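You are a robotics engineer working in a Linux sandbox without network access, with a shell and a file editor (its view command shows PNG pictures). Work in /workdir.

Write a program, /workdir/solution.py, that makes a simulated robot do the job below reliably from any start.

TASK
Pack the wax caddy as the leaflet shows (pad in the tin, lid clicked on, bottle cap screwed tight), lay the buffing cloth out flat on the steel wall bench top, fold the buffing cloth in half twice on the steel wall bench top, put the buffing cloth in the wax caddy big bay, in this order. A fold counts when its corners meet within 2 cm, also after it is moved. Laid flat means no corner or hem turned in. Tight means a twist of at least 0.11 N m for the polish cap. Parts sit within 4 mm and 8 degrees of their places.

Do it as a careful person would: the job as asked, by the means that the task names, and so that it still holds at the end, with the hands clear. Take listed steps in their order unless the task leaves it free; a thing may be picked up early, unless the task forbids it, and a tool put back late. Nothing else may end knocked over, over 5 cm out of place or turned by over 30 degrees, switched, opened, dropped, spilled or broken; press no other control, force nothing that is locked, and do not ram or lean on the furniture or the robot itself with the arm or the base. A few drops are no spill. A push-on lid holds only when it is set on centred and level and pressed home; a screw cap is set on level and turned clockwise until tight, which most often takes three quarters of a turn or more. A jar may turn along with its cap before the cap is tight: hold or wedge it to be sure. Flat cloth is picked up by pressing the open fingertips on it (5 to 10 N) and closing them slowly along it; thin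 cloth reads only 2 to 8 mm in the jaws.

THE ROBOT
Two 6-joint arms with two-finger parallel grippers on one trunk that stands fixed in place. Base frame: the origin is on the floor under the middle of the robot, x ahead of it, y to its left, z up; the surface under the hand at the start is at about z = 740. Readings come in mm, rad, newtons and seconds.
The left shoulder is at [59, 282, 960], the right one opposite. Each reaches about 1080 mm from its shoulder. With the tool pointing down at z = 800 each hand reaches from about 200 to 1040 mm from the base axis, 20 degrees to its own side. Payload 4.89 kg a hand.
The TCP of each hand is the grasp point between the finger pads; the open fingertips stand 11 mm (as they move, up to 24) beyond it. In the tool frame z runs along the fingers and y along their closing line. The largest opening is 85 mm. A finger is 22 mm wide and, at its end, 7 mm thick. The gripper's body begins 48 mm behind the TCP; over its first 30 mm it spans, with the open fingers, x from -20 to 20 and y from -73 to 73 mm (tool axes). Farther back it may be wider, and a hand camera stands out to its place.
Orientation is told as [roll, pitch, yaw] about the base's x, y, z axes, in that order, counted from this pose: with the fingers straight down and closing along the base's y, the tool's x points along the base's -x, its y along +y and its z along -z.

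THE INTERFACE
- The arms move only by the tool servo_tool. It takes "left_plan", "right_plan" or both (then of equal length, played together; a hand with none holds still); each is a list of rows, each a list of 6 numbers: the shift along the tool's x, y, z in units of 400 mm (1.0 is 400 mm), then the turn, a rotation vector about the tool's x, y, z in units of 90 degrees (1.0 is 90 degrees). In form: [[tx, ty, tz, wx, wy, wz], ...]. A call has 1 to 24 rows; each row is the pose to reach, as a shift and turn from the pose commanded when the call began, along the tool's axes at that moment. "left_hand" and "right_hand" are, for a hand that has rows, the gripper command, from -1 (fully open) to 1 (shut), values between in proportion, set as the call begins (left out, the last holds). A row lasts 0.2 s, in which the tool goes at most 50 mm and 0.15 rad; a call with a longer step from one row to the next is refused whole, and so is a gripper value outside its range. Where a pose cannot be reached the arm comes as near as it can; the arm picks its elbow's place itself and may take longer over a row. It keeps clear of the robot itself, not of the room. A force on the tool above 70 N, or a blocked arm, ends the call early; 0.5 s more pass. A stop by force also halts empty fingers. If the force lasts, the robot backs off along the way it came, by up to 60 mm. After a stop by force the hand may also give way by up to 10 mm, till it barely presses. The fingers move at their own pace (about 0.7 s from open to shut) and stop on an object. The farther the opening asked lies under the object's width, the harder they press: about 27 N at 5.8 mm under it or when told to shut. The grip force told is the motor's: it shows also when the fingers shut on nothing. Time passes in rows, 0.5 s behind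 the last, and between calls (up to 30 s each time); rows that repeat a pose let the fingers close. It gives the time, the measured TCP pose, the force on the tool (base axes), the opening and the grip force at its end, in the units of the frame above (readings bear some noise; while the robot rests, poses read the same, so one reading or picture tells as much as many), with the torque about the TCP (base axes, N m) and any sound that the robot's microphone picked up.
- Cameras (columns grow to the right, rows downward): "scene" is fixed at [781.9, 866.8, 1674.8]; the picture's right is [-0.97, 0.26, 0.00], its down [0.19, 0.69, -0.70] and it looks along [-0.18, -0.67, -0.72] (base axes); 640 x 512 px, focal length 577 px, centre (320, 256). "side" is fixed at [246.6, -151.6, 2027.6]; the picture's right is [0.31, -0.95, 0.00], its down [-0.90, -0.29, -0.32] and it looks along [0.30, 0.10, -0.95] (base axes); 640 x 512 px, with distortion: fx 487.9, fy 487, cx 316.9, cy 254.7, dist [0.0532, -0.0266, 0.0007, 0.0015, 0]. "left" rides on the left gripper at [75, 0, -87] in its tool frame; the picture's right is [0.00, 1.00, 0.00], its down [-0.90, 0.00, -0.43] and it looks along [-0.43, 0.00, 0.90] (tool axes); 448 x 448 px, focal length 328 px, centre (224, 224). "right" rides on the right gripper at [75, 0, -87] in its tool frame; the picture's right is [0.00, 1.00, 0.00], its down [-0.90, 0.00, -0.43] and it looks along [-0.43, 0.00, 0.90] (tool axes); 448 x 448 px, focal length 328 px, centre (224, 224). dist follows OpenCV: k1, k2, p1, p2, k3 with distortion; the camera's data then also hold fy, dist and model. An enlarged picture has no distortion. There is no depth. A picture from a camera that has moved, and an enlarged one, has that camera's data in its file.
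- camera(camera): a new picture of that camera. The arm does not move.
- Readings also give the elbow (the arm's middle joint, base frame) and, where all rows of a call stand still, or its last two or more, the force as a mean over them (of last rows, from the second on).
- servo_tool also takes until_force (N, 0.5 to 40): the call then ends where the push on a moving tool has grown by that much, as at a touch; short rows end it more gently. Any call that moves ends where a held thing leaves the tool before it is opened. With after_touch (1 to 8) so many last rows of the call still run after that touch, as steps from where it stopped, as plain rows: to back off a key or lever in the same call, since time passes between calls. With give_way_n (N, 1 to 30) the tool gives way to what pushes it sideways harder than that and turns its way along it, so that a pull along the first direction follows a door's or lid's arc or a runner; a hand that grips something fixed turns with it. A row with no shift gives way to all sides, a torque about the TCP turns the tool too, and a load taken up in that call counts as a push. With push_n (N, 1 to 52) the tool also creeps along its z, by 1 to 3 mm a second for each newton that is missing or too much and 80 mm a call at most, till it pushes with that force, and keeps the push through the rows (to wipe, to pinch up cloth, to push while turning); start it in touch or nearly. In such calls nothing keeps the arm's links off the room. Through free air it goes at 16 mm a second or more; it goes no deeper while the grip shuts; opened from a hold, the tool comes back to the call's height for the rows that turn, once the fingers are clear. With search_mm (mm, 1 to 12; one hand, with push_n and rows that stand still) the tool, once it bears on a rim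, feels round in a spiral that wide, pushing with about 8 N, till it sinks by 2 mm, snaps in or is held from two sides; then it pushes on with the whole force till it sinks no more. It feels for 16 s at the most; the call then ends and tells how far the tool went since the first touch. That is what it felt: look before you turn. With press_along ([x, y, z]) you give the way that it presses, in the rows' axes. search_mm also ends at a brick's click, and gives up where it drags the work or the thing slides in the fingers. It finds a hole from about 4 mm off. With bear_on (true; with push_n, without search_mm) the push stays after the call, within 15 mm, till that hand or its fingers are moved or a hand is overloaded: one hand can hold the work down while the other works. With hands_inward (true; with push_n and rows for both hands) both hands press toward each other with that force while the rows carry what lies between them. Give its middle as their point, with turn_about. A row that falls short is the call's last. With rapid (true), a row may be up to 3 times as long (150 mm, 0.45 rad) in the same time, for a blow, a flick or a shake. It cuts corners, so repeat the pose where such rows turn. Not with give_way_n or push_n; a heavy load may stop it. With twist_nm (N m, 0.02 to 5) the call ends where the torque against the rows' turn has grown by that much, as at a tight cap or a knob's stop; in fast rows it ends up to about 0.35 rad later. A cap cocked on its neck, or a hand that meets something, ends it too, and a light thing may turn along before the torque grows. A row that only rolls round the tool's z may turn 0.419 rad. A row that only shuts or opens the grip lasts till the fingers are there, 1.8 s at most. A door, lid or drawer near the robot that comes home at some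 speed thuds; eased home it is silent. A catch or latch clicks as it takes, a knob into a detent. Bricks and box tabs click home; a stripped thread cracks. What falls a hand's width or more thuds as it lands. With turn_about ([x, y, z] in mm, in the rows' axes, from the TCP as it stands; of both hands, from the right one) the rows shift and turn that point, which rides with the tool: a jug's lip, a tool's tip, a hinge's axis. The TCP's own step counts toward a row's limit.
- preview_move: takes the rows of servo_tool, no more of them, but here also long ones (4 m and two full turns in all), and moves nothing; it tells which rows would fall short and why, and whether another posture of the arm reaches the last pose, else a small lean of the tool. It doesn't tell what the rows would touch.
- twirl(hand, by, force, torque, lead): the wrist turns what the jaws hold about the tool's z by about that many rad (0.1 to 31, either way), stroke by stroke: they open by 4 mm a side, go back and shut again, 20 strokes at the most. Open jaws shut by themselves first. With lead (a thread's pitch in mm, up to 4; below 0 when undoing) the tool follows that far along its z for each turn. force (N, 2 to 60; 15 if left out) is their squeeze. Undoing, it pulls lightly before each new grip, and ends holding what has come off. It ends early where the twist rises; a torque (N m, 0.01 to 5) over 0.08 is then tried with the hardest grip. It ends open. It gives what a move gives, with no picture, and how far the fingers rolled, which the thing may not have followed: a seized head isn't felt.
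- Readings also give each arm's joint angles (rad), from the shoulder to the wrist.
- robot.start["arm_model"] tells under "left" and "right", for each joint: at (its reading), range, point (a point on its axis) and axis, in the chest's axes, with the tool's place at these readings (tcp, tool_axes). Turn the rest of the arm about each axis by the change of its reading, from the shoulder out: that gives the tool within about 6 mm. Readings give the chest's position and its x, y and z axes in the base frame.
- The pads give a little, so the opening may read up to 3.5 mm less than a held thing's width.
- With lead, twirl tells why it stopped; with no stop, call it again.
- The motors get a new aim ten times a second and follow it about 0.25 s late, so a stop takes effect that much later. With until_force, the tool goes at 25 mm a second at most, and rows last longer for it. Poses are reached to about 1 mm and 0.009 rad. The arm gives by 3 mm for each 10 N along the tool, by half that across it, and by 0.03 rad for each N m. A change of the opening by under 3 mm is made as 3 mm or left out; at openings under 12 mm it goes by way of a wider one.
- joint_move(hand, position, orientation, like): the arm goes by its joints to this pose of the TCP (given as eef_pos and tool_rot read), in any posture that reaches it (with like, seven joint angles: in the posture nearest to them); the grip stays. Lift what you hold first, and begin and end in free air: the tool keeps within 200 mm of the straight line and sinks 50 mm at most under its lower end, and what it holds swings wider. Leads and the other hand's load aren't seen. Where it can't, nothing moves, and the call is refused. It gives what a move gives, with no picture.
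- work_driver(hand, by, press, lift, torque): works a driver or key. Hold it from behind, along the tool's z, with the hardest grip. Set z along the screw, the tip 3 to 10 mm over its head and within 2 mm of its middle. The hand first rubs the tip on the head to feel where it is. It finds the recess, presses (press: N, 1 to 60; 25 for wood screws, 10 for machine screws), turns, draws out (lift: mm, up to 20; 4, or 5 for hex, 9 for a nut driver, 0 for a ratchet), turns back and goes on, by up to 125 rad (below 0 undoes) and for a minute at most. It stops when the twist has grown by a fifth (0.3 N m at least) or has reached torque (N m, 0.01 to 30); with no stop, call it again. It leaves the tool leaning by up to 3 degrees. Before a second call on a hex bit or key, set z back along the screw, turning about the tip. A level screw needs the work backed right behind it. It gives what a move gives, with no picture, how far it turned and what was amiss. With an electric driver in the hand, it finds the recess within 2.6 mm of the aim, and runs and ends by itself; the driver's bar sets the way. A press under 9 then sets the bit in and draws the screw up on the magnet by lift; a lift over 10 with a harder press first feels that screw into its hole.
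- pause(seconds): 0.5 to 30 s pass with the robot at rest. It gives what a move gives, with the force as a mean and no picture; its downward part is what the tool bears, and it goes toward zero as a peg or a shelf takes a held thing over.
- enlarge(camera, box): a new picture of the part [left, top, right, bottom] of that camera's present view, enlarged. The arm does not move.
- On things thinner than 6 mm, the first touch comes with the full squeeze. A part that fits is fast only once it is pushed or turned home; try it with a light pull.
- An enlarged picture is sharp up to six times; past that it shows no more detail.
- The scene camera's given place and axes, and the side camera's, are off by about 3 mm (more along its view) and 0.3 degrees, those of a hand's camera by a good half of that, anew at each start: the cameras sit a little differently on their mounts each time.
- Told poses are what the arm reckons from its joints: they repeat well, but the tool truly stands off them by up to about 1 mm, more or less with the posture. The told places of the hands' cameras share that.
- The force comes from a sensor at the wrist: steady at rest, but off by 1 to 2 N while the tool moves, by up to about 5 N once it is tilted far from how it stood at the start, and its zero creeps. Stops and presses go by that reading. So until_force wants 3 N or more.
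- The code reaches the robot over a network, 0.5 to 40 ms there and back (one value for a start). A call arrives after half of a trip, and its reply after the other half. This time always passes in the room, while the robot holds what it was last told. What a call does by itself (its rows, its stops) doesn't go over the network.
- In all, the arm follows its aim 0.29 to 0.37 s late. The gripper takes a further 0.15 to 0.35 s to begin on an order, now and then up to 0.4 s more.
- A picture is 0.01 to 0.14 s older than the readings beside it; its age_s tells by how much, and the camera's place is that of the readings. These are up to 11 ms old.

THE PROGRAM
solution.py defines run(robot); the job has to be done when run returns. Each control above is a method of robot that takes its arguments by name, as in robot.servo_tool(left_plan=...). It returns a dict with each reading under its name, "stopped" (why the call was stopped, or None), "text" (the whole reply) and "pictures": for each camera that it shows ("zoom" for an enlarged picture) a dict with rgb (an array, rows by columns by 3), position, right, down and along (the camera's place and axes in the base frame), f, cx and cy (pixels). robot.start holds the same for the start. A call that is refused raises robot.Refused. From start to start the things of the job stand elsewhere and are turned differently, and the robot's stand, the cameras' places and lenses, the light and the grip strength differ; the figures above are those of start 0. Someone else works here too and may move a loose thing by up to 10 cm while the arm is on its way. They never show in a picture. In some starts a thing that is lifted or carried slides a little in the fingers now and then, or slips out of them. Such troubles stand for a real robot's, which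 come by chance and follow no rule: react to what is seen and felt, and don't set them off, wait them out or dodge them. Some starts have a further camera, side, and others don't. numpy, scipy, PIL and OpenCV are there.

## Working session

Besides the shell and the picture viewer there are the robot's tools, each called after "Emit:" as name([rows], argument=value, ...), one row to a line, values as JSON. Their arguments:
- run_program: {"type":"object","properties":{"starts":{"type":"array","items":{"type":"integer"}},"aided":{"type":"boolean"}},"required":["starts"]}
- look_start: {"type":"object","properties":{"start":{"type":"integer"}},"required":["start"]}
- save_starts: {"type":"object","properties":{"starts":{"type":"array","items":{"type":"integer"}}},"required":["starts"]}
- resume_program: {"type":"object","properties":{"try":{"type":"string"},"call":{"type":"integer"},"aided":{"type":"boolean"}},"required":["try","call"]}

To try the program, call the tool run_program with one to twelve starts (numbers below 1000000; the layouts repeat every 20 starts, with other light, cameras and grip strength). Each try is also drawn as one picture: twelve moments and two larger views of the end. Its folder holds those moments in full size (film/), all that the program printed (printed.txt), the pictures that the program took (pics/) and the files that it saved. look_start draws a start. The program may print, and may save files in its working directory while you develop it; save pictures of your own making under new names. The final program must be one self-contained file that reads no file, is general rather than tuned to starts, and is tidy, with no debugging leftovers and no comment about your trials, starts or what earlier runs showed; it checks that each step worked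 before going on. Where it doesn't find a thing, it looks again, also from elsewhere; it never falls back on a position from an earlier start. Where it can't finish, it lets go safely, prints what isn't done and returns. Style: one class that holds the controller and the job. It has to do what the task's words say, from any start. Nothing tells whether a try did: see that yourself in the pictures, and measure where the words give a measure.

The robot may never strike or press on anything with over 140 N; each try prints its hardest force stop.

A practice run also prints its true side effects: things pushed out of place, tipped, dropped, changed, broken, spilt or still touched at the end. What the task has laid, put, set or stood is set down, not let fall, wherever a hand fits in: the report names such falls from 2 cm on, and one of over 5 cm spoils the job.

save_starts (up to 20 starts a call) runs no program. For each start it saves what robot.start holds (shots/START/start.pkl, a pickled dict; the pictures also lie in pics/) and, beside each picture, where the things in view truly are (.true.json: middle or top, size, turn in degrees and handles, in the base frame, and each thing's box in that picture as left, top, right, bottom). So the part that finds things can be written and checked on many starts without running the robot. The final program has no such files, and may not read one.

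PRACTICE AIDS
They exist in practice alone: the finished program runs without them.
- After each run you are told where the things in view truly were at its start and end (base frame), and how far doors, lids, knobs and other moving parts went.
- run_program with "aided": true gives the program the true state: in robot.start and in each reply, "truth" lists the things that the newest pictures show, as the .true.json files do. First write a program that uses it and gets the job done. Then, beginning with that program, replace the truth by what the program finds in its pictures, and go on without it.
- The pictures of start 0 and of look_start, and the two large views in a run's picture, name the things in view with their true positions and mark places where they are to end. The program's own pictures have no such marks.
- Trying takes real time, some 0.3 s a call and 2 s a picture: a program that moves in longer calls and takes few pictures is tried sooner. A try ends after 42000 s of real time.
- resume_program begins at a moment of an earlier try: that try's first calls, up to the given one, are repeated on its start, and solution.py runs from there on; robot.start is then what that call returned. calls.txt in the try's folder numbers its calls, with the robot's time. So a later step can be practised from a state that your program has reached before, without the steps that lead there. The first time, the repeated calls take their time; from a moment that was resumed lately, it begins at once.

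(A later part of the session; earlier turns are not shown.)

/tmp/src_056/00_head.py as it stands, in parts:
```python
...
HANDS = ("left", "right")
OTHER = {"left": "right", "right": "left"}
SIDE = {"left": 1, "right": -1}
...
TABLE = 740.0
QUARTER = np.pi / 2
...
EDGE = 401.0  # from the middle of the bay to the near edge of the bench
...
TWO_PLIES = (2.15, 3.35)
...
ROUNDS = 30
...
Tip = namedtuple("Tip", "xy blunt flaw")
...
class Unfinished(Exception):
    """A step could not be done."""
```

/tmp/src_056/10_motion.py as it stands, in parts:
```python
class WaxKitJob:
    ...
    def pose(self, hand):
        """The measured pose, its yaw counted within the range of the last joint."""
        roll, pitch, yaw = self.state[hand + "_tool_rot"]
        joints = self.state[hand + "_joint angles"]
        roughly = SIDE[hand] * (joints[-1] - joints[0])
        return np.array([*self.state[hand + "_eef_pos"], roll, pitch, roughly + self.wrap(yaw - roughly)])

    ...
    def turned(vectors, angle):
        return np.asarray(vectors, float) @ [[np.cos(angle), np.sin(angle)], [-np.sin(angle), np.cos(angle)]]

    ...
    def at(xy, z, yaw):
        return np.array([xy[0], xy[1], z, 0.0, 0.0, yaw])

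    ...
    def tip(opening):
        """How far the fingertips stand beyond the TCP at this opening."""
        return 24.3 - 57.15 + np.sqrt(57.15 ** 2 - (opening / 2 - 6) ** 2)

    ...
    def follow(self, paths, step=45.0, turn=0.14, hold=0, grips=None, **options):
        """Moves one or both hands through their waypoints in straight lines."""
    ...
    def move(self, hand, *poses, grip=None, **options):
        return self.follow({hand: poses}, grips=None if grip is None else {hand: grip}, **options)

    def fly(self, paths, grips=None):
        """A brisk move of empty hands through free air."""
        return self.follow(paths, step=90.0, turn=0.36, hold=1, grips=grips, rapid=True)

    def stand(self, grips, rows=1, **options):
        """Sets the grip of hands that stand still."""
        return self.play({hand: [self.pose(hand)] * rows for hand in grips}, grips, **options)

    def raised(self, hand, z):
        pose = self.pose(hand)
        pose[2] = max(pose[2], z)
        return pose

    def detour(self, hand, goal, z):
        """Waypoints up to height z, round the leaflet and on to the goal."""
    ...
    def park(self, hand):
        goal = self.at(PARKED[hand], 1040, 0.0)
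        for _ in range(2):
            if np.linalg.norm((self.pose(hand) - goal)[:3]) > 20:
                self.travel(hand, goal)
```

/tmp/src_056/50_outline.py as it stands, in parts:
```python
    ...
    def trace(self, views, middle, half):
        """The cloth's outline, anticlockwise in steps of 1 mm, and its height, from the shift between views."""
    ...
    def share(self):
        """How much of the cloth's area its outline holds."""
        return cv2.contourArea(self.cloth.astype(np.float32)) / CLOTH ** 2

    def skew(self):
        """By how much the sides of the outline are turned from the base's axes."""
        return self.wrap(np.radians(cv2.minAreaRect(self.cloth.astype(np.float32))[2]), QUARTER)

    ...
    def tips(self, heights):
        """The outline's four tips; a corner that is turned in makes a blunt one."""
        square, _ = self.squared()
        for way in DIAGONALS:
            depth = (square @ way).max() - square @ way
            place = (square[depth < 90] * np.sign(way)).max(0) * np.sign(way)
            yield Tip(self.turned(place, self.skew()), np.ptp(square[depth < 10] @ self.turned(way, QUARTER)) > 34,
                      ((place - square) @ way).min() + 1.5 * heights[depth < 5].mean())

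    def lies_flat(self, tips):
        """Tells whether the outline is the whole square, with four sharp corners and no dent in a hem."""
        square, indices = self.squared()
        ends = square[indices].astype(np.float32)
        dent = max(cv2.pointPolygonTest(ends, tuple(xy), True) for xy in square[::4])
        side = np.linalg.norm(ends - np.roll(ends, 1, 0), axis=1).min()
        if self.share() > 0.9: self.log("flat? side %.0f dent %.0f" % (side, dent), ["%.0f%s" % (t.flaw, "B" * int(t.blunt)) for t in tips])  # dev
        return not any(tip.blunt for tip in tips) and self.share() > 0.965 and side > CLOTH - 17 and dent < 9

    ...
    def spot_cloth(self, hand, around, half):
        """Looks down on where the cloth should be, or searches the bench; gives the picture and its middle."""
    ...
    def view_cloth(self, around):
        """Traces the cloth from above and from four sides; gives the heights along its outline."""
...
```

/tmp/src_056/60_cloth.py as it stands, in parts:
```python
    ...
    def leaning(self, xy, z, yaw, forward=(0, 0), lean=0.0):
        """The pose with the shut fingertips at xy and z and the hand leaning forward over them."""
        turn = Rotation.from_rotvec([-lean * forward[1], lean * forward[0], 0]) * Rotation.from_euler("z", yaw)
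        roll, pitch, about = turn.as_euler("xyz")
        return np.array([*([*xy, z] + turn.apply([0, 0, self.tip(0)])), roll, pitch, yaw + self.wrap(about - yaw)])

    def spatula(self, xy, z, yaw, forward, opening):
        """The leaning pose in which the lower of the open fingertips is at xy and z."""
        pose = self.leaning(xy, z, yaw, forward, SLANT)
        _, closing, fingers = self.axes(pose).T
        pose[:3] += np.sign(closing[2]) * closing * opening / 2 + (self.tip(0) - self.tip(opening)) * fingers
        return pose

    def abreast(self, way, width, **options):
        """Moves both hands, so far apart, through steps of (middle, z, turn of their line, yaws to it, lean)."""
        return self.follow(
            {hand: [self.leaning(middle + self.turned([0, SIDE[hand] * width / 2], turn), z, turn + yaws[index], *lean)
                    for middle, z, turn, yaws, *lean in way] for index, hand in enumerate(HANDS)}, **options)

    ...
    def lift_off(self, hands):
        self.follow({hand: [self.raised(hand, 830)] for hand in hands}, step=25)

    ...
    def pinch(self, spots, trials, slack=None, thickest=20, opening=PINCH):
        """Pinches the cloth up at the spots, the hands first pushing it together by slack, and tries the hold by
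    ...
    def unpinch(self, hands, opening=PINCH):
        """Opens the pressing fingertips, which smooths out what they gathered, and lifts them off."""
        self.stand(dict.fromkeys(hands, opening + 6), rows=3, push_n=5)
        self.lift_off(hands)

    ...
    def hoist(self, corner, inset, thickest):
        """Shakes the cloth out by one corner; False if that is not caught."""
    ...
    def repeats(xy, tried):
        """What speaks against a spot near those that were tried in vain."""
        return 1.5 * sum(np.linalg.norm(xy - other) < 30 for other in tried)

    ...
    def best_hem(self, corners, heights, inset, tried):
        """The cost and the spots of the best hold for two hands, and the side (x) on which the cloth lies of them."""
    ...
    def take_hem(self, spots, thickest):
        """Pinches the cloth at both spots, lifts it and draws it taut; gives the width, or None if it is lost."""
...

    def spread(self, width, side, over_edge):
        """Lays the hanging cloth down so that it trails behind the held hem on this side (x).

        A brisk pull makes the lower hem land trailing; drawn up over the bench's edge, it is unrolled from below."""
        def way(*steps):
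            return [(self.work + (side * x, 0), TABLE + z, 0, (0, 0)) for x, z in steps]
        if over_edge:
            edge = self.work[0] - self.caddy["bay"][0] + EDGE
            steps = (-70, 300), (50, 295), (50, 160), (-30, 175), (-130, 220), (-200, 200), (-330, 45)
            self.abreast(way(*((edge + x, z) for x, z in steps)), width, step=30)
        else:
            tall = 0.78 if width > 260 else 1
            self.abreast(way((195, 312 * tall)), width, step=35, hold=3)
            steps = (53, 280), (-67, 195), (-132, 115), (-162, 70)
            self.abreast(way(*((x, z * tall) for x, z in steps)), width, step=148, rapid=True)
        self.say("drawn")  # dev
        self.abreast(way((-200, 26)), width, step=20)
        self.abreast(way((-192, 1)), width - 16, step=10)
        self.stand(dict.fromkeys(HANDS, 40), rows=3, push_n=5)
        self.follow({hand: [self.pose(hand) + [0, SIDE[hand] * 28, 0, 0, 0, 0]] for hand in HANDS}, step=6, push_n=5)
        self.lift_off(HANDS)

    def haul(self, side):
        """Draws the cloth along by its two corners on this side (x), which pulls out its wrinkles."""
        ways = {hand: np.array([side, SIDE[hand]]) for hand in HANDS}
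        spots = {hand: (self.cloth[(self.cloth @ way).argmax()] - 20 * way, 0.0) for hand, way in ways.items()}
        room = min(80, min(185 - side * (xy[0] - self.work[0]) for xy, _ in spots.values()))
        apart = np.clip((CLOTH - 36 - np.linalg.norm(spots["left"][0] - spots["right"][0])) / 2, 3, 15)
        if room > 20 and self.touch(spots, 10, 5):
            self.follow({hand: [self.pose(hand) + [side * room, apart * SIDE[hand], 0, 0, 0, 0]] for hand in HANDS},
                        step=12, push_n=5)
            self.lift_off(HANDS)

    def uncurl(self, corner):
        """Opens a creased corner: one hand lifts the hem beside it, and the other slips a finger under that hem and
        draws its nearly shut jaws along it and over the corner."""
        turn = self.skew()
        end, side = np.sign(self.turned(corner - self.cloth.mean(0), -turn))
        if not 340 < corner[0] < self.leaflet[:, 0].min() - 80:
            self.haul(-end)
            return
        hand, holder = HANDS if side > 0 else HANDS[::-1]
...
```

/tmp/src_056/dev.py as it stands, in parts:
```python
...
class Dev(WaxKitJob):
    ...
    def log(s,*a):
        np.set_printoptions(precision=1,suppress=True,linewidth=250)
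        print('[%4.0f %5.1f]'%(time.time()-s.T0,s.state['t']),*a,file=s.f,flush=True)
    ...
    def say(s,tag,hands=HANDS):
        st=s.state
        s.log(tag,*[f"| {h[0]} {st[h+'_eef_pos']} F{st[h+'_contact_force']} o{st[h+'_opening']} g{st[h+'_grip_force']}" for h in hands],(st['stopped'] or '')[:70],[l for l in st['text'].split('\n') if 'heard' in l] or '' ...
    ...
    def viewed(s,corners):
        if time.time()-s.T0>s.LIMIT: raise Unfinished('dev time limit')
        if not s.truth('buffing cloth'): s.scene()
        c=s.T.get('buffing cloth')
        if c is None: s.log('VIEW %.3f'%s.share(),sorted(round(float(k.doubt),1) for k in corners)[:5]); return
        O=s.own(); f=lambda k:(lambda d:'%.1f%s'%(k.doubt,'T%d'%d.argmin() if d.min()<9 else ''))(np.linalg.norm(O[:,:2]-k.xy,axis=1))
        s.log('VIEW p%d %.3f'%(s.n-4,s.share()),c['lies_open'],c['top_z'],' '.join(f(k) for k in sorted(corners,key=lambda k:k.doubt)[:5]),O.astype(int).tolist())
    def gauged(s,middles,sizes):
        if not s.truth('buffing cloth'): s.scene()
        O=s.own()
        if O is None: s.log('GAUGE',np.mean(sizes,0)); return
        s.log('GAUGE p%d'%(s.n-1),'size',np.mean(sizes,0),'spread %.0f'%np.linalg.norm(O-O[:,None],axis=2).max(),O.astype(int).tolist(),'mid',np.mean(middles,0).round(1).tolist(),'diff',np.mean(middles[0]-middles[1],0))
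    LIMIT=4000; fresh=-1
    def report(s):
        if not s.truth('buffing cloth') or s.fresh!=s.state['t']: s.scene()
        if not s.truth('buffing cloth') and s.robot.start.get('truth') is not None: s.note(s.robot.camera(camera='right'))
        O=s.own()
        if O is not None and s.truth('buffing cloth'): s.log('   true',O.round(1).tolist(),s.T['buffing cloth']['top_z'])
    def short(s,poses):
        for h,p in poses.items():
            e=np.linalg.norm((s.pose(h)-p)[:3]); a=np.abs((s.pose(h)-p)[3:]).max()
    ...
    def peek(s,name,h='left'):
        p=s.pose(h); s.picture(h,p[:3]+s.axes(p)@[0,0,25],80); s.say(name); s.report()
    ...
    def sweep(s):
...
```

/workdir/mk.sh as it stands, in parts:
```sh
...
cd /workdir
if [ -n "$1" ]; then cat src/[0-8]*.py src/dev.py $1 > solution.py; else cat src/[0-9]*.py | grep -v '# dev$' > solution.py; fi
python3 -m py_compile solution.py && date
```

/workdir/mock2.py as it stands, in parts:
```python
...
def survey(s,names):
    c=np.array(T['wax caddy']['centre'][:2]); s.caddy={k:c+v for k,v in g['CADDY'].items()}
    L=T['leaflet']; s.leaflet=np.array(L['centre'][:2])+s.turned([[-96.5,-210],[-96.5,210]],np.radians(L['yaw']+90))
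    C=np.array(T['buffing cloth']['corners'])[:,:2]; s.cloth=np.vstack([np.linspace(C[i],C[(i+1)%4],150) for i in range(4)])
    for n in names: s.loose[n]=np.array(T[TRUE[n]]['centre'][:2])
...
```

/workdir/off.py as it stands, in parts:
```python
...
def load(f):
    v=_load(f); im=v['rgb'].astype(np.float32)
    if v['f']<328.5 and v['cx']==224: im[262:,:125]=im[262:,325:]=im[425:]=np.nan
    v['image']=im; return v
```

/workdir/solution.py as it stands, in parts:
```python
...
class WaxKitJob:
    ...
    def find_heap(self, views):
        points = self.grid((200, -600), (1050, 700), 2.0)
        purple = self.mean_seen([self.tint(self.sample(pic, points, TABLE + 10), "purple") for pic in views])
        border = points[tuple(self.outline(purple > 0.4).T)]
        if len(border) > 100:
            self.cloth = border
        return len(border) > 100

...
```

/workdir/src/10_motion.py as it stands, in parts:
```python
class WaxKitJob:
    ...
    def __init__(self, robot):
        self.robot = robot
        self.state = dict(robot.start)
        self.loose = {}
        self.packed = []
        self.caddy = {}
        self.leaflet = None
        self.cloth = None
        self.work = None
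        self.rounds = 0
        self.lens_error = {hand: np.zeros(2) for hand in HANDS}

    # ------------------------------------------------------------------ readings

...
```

```bash
cd /workdir && python3 - <<'EOF'
import re
def sub(f,a,b):
    s=open(f).read(); assert s.count(a)==1,(f,a,s.count(a)); open(f,'w').write(s.replace(a,b))
def cut(f,a,b,new):
    s=open(f).read(); i=s.index(a); j=s.index(b,i) if b else len(s); open(f,'w').write(s[:i]+new+s[j:])
C='src/60_cloth.py'
sub('src/50_outline.py','''            place = (square[depth < 90] * np.sign(way)).max(0) * np.sign(way)
            yield Tip(self.turned(place, self.skew()), np.ptp(square[depth < 10] @ self.turned(way, QUARTER)) > 34,
                      ((place - square) @ way).min() + 1.5 * heights[depth < 5].mean())
''','''            local, place = ((part * np.sign(way)).max(0) * np.sign(way) for part in (square[depth < 90], square))
            short = max(local @ way, place @ way - 8) - (square @ way).max()
            yield Tip(self.turned(place, self.skew()), np.ptp(square[depth < 10] @ self.turned(way, QUARTER)) > 34,
                      short + 1.5 * heights[depth < 5].mean())
''')
cut(C,'    def spread(self','        self.say("drawn")','''    def spread(self, width, side, style):
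        """Lays the hanging cloth down so that it trails behind the held hem on this side (x).

        A brisk pull makes the lower hem land trailing, a swing before it makes it land flatter, and drawn up over
        the bench's edge it is unrolled from below."""
        def way(*steps):
            return [(self.work + (side * x, 0), TABLE + z, 0, (0, 0)) for x, z in steps]
        if style == "edge":
            edge = self.work[0] - self.caddy["bay"][0] + EDGE
            steps = (-70, 300), (50, 295), (50, 160), (-30, 175), (-130, 220), (-200, 200), (-330, 45)
            self.abreast(way(*((edge + x, z) for x, z in steps)), width, step=30)
        else:
            tall = 0.78 if width > 260 else 1
            steps = {"pull": ((195, 312), (53, 280), (-67, 195), (-132, 115), (-162, 70)),
                     "swing": ((-135, 335), (10, 335), (155, 335), (12, 305), (-98, 208), (-160, 90))}[style]
            first, *rest = way(*((x, z * tall) for x, z in steps))
            self.abreast([first], width, step=35, hold=3)
            self.abreast(rest, width, step=149, rapid=True)
''')
sub(C,'''    def haul(self, side):''','''    def haul(self, side, far=80):''')
sub(C,'room = min(80, ','room = min(far, ')
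cut(C,'    def uncurl(self',None,'''    def hem_ways(self, corner):
        """The ways along the side hem toward this corner, and from that hem inward."""
        end, side = np.sign(self.turned(corner - self.cloth.mean(0), -self.skew()))
        return self.turned([[end, 0], [0, -side]], self.skew())

    def sound_hem(self, corner):
        """A point of the side hem that leads to this corner where that hem is not turned in, or None."""
        along, inward = self.hem_ways(corner)
        points = [self.cloth[np.linalg.norm(self.cloth - corner + back * along, axis=1).argmin()] for back in (140, 262)]
        return next((xy for xy in points if (xy - corner) @ inward < 10), None)

    def uncurl(self, corner, hem):
        """Opens a creased corner: one hand lifts the hem beside it, and the other slips a finger under that hem and
        draws its nearly shut jaws along it and over the corner. False if the cloth had to be moved, or was missed."""
        near, far = sorted((corner[0], hem[0]))
        shift = max(0, 325 - near) - max(0, far + 45 - self.leaflet[:, 0].min())
        if abs(shift) > 8:
            self.haul(np.sign(shift), abs(shift) + 15)
            return False
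        along, inward = self.hem_ways(corner)
        end, side, turn = np.sign(along[0]), -np.sign(inward[1]), self.skew()
        hand, holder = HANDS if side > 0 else HANDS[::-1]
        yaw, length = turn + side * QUARTER, (corner - hem) @ along
        self.park(hand)
        if not self.pinch({holder: (hem + 13 * inward, yaw)}, [20]):
            return False
        pressing, held = self.pose(holder) - [0, 0, 17, 0, 0, 0], hem + 12 * inward - 12 * along
        self.move(holder, self.leaning(held, TABLE + 55, yaw, inward, 0.75), step=15)
        self.fly({hand: self.detour(hand, self.at(hem + 30 * along - 150 * inward, 900, turn), 900)}, {hand: 70})
        for run, depth, z, roll, opening, lift in (
                (6, -40, 50, 0.6, 70, 55), (6, -12, 12, 0.6, 70, 55), (6, 24, 12, 0.6, 70, 55),
                (36, 24, 9, 0.2, 44, 50), (52, 25, 8, 0, 12, 32), (66, 26, 8, 0, 5, 20), (88, 26, 8, 0, 5, 14),
                (length - 46, 26, 8, 0, 5, 14), (length - 46, 26, 8, 0, 0, 14), (length + 5, 26, 8, 0, 6, 14)):
            xy = hem + run * along + depth * inward
            poses = {hand: self.spatula(xy, TABLE + z, turn + roll * end * side, -inward, opening),
                     holder: self.leaning(held, TABLE + lift, yaw, inward, 0.75 * min(1, lift / 40))}
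            self.follow({name: [pose] for name, pose in poses.items()}, step=20 if depth < 0 else 8,
                        grips={hand: opening})
            self.short(poses); self.say("strip %d" % run)  # dev
            if self.PEEK and run > 30 and opening in (44, 5, 6): self.peek("s%d" % run, hand)  # dev
        self.move(hand, self.raised(hand, 900))
        self.park(hand)
        self.move(holder, pressing, step=10)
        self.unpinch([holder])
        return True

    def shake_out(self, heights, tried):
        """Lifts the cloth by its best holds and lays it down anew. Gives the side (x) on which it trails if a whole
        hem was held, 0 after any other hold, and None, with the spots added to tried, if nothing was caught."""
        corners = self.corners(heights)
        if not corners:
            return None
        inset, thickest = (30, 35, 26)[len(tried) // 2 % 3], 20 if tried else TWO_PLIES[1]
        cost, spots, side = self.best_hem(corners, heights, inset, tried)
        corner = min(corners, key=lambda corner: corner.doubt + self.repeats(corner.xy, tried))
        self.log("pair %.1f" % cost, side)  # dev
        if cost > 13 or self.rounds == 1 or (cost > 5 and corner.doubt < 1.5 and not self.hung):
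            self.log("HOIST", corner.xy, round(corner.doubt, 1))  # dev
            tried += [corner.xy] * 2
            caught = self.hoist(corner, inset, thickest)
            self.hung |= caught and corner.doubt < 1.5
            return 0 if caught else None
        self.log("SPREAD")  # dev
        tried += [xy for xy, _ in spots.values()]
        width = self.take_hem(spots, thickest)
        if width is None:
            return None
        whole = 180 < width < 235
        styles = ("pull", "swing", "edge" if side < 0 else "swing")
        if self.SWING: styles = ("swing", "edge" if side < 0 else "swing", "pull")  # dev
        style = styles[self.lays % 3 * whole] if whole else "pull"
        self.log("FLING " + style)  # dev
        self.spread(width, side, style)
        self.lays += whole
        return side * whole

    def flatten(self):
        """Works the cloth till it is seen to lie flat: shakes it out, hauls it smooth and opens creased corners."""
        around, tried, hauls, uncurls = self.cloth.mean(0), [], [], 4
        while self.rounds < ROUNDS:
            self.rounds += 1
            heights = self.view_cloth(around)
            around, tips = self.cloth.mean(0), list(self.tips(heights))
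            self.viewed(self.corners(heights))  # dev
            flat, worst = self.lies_flat(tips), max(tips, key=lambda tip: tip.flaw)
            hem = self.sound_hem(worst.xy) if self.share() > 0.82 and worst.flaw > 14 and uncurls else None
            if flat and (worst.flaw < 22 or hem is None):
                return
            if self.share() > 0.72 and (len(hauls) == 2 or hauls and not flat and worst.flaw < 25):
                self.log("HAUL")  # dev
                self.haul(hauls.pop())
            elif hem is not None:
                self.log("UNCURL", worst.xy, hem)  # dev
                hauls = [np.sign(worst.xy[0] - around[0])] if self.uncurl(worst.xy, hem) else []
                uncurls -= 1
            else:
                side, hauls = self.shake_out(heights, tried), []
                if side is not None:
                    around, tried, uncurls = self.work, [], 4
                if side:
                    hauls = [-side, side]
        raise Unfinished("the cloth could not be laid flat")
''')
sub('src/00_head.py','''        self.rounds = 0
''','''        self.rounds = 0
        self.lays = 0
        self.hung = False
''')
sub('src/50_outline.py','if self.share() > 0.9: self.log','if self.share() > 0.8: self.log')
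sub('src/dev.py','    LIMIT=4000;','    SWING=False; LIMIT=4000;')
EOF
cat exps/cloth.py
cat > exps/spoil.py <<'EOF'
def spoil(s,k):
    h=np.zeros(len(s.cloth)); cost,spots,side=s.best_hem(s.corners(h),h,30,[]); w=s.take_hem(spots,20)
    if w is None: return
    low=HANDS[k%2]; s.log('SPOIL',side,low,'knot' if k%3==0 else '')
    def go(steps,**o): s.follow({hd:[s.leaning(s.work+(side*x,SIDE[hd]*(w/2-3*(t>0))),TABLE+z+(t if hd!=low else 0),0) for x,z,t in steps] for hd in HANDS},**o)
    go([(70,315,45)],step=30,hold=2); go([(95,262,45),(120,222,45),(40,195,45),(-80,110,30),(-162,70,0),(-200,26,0)],step=25)
    s.abreast([(s.work+(side*-192,0),TABLE+1,0,(0,0))],w-16,step=10); s.stand(dict.fromkeys(HANDS,40),rows=3,push_n=5)
    s.follow({hd:[s.pose(hd)+[0,SIDE[hd]*28,0,0,0,0]] for hd in HANDS},step=6,push_n=5); s.lift_off(HANDS)
    s.spot_cloth('left',s.work,310)
    if k%3==0:
        way=np.array([side,SIDE[low]]); xy=s.cloth[(s.cloth@way).argmax()]-way*(13,30); s.park(OTHER[low])
        if s.pinch({low:(xy,0.0)},[15]): s.move(low,s.pose(low)-[0,0,12,0,0,0]); s.unpinch([low])
    s.haul(side)
def run(robot):
    import traceback,os,re
    k=int((re.findall(r'start(\d+)',os.getcwd()) or [0])[-1]); s=Dev(robot); s.SWING=k not in(106,108,113,114); s.PEEK=True; s.LIMIT=4100; s.log('VAR',s.SWING)
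    try:
        s.sweep(); s.work=np.array([min(760, s.leaflet[:, 0].min() - 45) - 195, max(s.caddy["bay"][1] + 380, 10)])
        s.flatten(); s.log('FLAT 1')
        if time.time()-s.T0<3000:
            spoil(s,k); s.lays=0; s.SWING=True; s.cloth=s.cloth+0; s.flatten(); s.log('FLAT 2')
        s.log('DONE')
    except Exception as e: s.log('FAILED',repr(e),traceback.format_exc()[-600:])
EOF
./mk.sh exps/spoil.py; sed -n 40,60p mock2.py
```

```text
ROUNDS=14
def run(robot):
    import traceback,os,re
    k=int((re.findall(r'start(\d+)',os.getcwd()) or [0])[-1]); s=Dev(robot); s.EAR=(7.5,5.0)[k%2]; s.LEEWAY=30; s.log('VAR',s.EAR)
    try:
        s.sweep(); s.stow_cloth(s.fold_cloth()); s.log('DONE')
    except Exception as e: s.log('FAILED',repr(e),traceback.format_exc()[-600:])
    for h in HANDS: s.park(h)
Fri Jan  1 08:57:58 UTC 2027
    if k.get('until_force')==3: k={a:([[v*.1 for v in row] for row in b] if a.endswith('plan') else b) for a,b in k.items()}
    o=_so(**k)
    if k.get('push_n')==48: o['right_wrist_torque']=[0,0,.2]; 
    if k.get('push_n')==30: o['text']='heard: snap'
    return o
r.servo_tool=servo
ns['run'](r); print('mock ok',r.n,'calls',round(r.st['t']),'s')Traceback (most recent call last):
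  File "<stdin>", line 139, in <module>
  File "<stdin>", line 3, in sub
AssertionError: ('src/00_head.py', '        self.rounds = 0\n', 0)
```

```bash
cd /workdir && python3 - <<'EOF'
def sub(f,a,b):
    s=open(f).read(); assert s.count(a)==1,(f,a,s.count(a)); open(f,'w').write(s.replace(a,b))
sub('src/10_motion.py','''        self.rounds = 0
''','''        self.rounds = 0
        self.lays = 0
        self.hung = False
''')
sub('src/50_outline.py','if self.share() > 0.9: self.log','if self.share() > 0.8: self.log')
sub('src/dev.py','    LIMIT=4000;','    SWING=False; LIMIT=4000;')
EOF
./mk.sh exps/spoil.py; cat > tf.py <<'EOF'
"""offline: flatten decision on saved views: run:start:p ..."""
import sys,glob,runpy,numpy as np,re
from off import load
ns=runpy.run_path('/workdir/solution.py'); J=ns['WaxKitJob']; np.set_printoptions(precision=0,suppress=True)
for a in sys.argv[1:]:
    r,k,p=a.split(':'); d=f'runs/{r}_start{k}'; V=[load(glob.glob(f'{d}/p{int(p)+i:03d}_*.png')[0][:-4]) for i in range(5)]
    s=J.__new__(J); s.log=lambda *a:None; s.find_heap(V[:1]); mid=(s.cloth.min(0)+s.cloth.max(0))/2
    s.cloth,h=s.trace(V,mid,270); T=list(s.tips(h)); w=max(T,key=lambda t:t.flaw)
    print(a,'%.3f'%s.share(),s.lies_flat(T),['%.0f%s'%(t.flaw,'B'*int(t.blunt)) for t in T],w.xy,s.sound_hem(w.xy))
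EOF
python3 tf.py 056:106:63 056:106:73 056:106:83 056:108:70 056:108:75 056:108:115 056:100:65 056:101:70 056:102:70 056:103:73 056:104:66 056:105:68 056:107:97 056:110:77 056:111:62 051:92:106 051:92:116 051:96:81 051:96:86 051:96:101 051:91:96 051:98:61 051:98:66 051:98:71 051:99:56 051:99:61 051:95:86 046:85:33
cat > /tmp/m4.py <<'EOF'
exec(open('/workdir/mock2.py').read().replace("ns['run'](r)","""
D=ns['Dev']; D.picture=picture
s=D(r); s.survey([]); s.work=np.array([540.,10]); s.loose={}
C=s.work+np.array([[1,1],[-1,1],[-1,-1],[1,-1]])*148; s.cloth=np.vstack([np.linspace(C[i],C[(i+1)%4],297) for i in range(4)]); K=s.cloth.copy()
for c in C:
  for back in (140,262):
    s.cloth=K; al,_=s.hem_ways(c); print(s.uncurl(c,c-back*al)); s.park('left'); s.park('right')
for sd in (1,-1):
  for st_ in ('swing','pull','edge'): s.spread(205,sd,st_)
s.cloth=K; ns['spoil'](s,3)
"""))
EOF
timeout 250 python3 /tmp/m4.py 2>&1 | tail -22; grep -c SHORT /tmp/mock/log.txt
```

```text
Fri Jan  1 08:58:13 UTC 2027
056:106:63 0.856 False ['31B', '10', '3', '54B'] [ 662. -154.] [ 523. -136.]
056:106:73 0.859 False ['28B', '7', '1', '58B'] [ 686. -141.] [ 546. -133.]
056:106:83 0.860 False ['27B', '9', '2', '57B'] [ 666. -145.] [ 527. -129.]
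056:108:70 0.905 False ['36', '6', '6', '8'] [617. 249.] [355. 258.]
056:108:75 0.922 False ['38', '5', '5', '5'] [580. 252.] [318. 259.]
056:108:115 0.908 False ['62B', '3', '10', '12'] [552. 249.] [291. 249.]
056:100:65 0.979 True ['6', '4', '3', '7'] [ 708. -134.] [ 568. -134.]
056:101:70 0.982 True ['6', '4', '7', '8'] [ 732. -133.] [ 592. -134.]
056:102:70 0.995 True ['5', '12', '8', '5'] [410. 208.] [550. 201.]
056:103:73 0.987 True ['9', '7', '16', '7'] [ 389. -120.] [ 529. -125.]
056:104:66 1.006 True ['5', '7', '6', '8'] [657. -91.] [517. -89.]
056:105:68 0.997 True ['8', '7', '8', '6'] [ 407. -146.] [ 546. -142.]
056:107:97 0.992 True ['6', '4', '4', '9'] [ 630. -137.] [ 490. -132.]
056:110:77 1.000 True ['11', '5', '4', '8'] [665. 150.] [525. 156.]
056:111:62 0.980 True ['12', '6', '3', '3'] [668. 165.] [528. 163.]
051:92:106 0.924 False ['6', '13', '8', '44B'] [ 689. -154.] [ 550. -141.]
051:92:116 0.937 False ['11', '11', '7', '44B'] [ 697. -144.] [ 557. -134.]
051:96:81 0.942 False ['9', '4', '30', '5'] [ 378. -101.] [519. -90.]
051:96:86 0.952 False ['7', '30', '4', '11'] [383. 187.] [523. 194.]
051:96:101 0.946 False ['6', '17', '6', '8'] [362. 206.] [503. 208.]
051:91:96 0.928 False ['11', '12', '30B', '27'] [ 378. -168.] [ 640. -148.]
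051:98:61 0.919 False ['11', '21', '8', '11'] [436. 196.] [577. 198.]
051:98:66 0.955 False ['12', '14', '6', '10'] [353. 197.] [493. 204.]
051:98:71 0.972 True ['9', '19', '6', '7'] [402. 198.] [542. 204.]
051:99:56 0.952 False ['10', '8', '15', '8'] [ 267. -147.] [ 407. -136.]
051:99:61 0.939 False ['8', '11', '9', '13'] [ 559. -135.] [ 297. -151.]
051:95:86 0.975 True ['6', '28', '5', '6'] [352. 147.] [491. 166.]
046:85:33 0.965 False ['9', '27B', '6', '10'] [406. 166.] [546. 162.]
Traceback (most recent call last):
  File "/tmp/m4.py", line 1, in <module>
    exec(open('/workdir/mock2.py').read().replace("ns['run'](r)","""
    ~~~~^^^^^^^^^^^^^^^^^^^^^^^^^^^^^^^^^^^^^^^^^^^^^^^^^^^^^^^^^^^^
  File "<string>", line 56
    ; print('mock ok',r.n,'calls',round(r.st['t']),'s')
    ^
SyntaxError: invalid syntax
0
```

```bash
cd /workdir && sed -i 's/^"""))/pass"""))/' /tmp/m4.py && timeout 250 python3 /tmp/m4.py 2>&1 | tail -22; grep -c SHORT /tmp/mock/log.txt
```

```text
  File "<string>", line 52, in <module>
  File "/workdir/solution.py", line 1158, in uncurl
    self.park(hand)
    ~~~~~~~~~^^^^^^
  File "/workdir/solution.py", line 254, in park
    self.travel(hand, goal)
    ~~~~~~~~~~~^^^^^^^^^^^^
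  File "/workdir/solution.py", line 248, in travel
    self.fly({hand: self.detour(hand, goal, 890)}, None if grip is None else {hand: grip})
    ~~~~~~~~^^^^^^^^^^^^^^^^^^^^^^^^^^^^^^^^^^^^^^^^^^^^^^^^^^^^^^^^^^^^^^^^^^^^^^^^^^^^^^
  File "/workdir/solution.py", line 220, in fly
    return self.follow(paths, step=90.0, turn=0.36, hold=1, grips=grips, rapid=True)
           ~~~~~~~~~~~^^^^^^^^^^^^^^^^^^^^^^^^^^^^^^^^^^^^^^^^^^^^^^^^^^^^^^^^^^^^^^
  File "/workdir/solution.py", line 213, in follow
    return self.play({h: t + [t[-1]] * hold for h, t in tracks.items()}, grips, **options)
           ~~~~~~~~~^^^^^^^^^^^^^^^^^^^^^^^^^^^^^^^^^^^^^^^^^^^^^^^^^^^^^^^^^^^^^^^^^^^^^^
  File "/workdir/solution.py", line 178, in play
    reply = self.note(self.robot.servo_tool(**options))
                      ~~~~~~~~~~~~~~~~~~~~~^^^^^^^^^^^
  File "<string>", line 41, in servo
  File "<string>", line 30, in servo_tool
ValueError: matmul: Input operand 1 does not have enough dimensions (has 0, gufunc core with signature (n?,k),(k,m?)->(n?,m?) requires 1)
0
```

```bash
cd /workdir && sed -i "s/^D=ns\['Dev'\]; D.picture=picture/DV=ns['Dev']; DV.picture=picture/; s/s=D(r)/s=DV(r)/" /tmp/m4.py && timeout 250 python3 /tmp/m4.py 2>&1 | tail -22; grep -c SHORT /tmp/mock/log.txt
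```

```text
True
True
True
True
True
True
True
True
mock ok 260 calls 386 s
0
```

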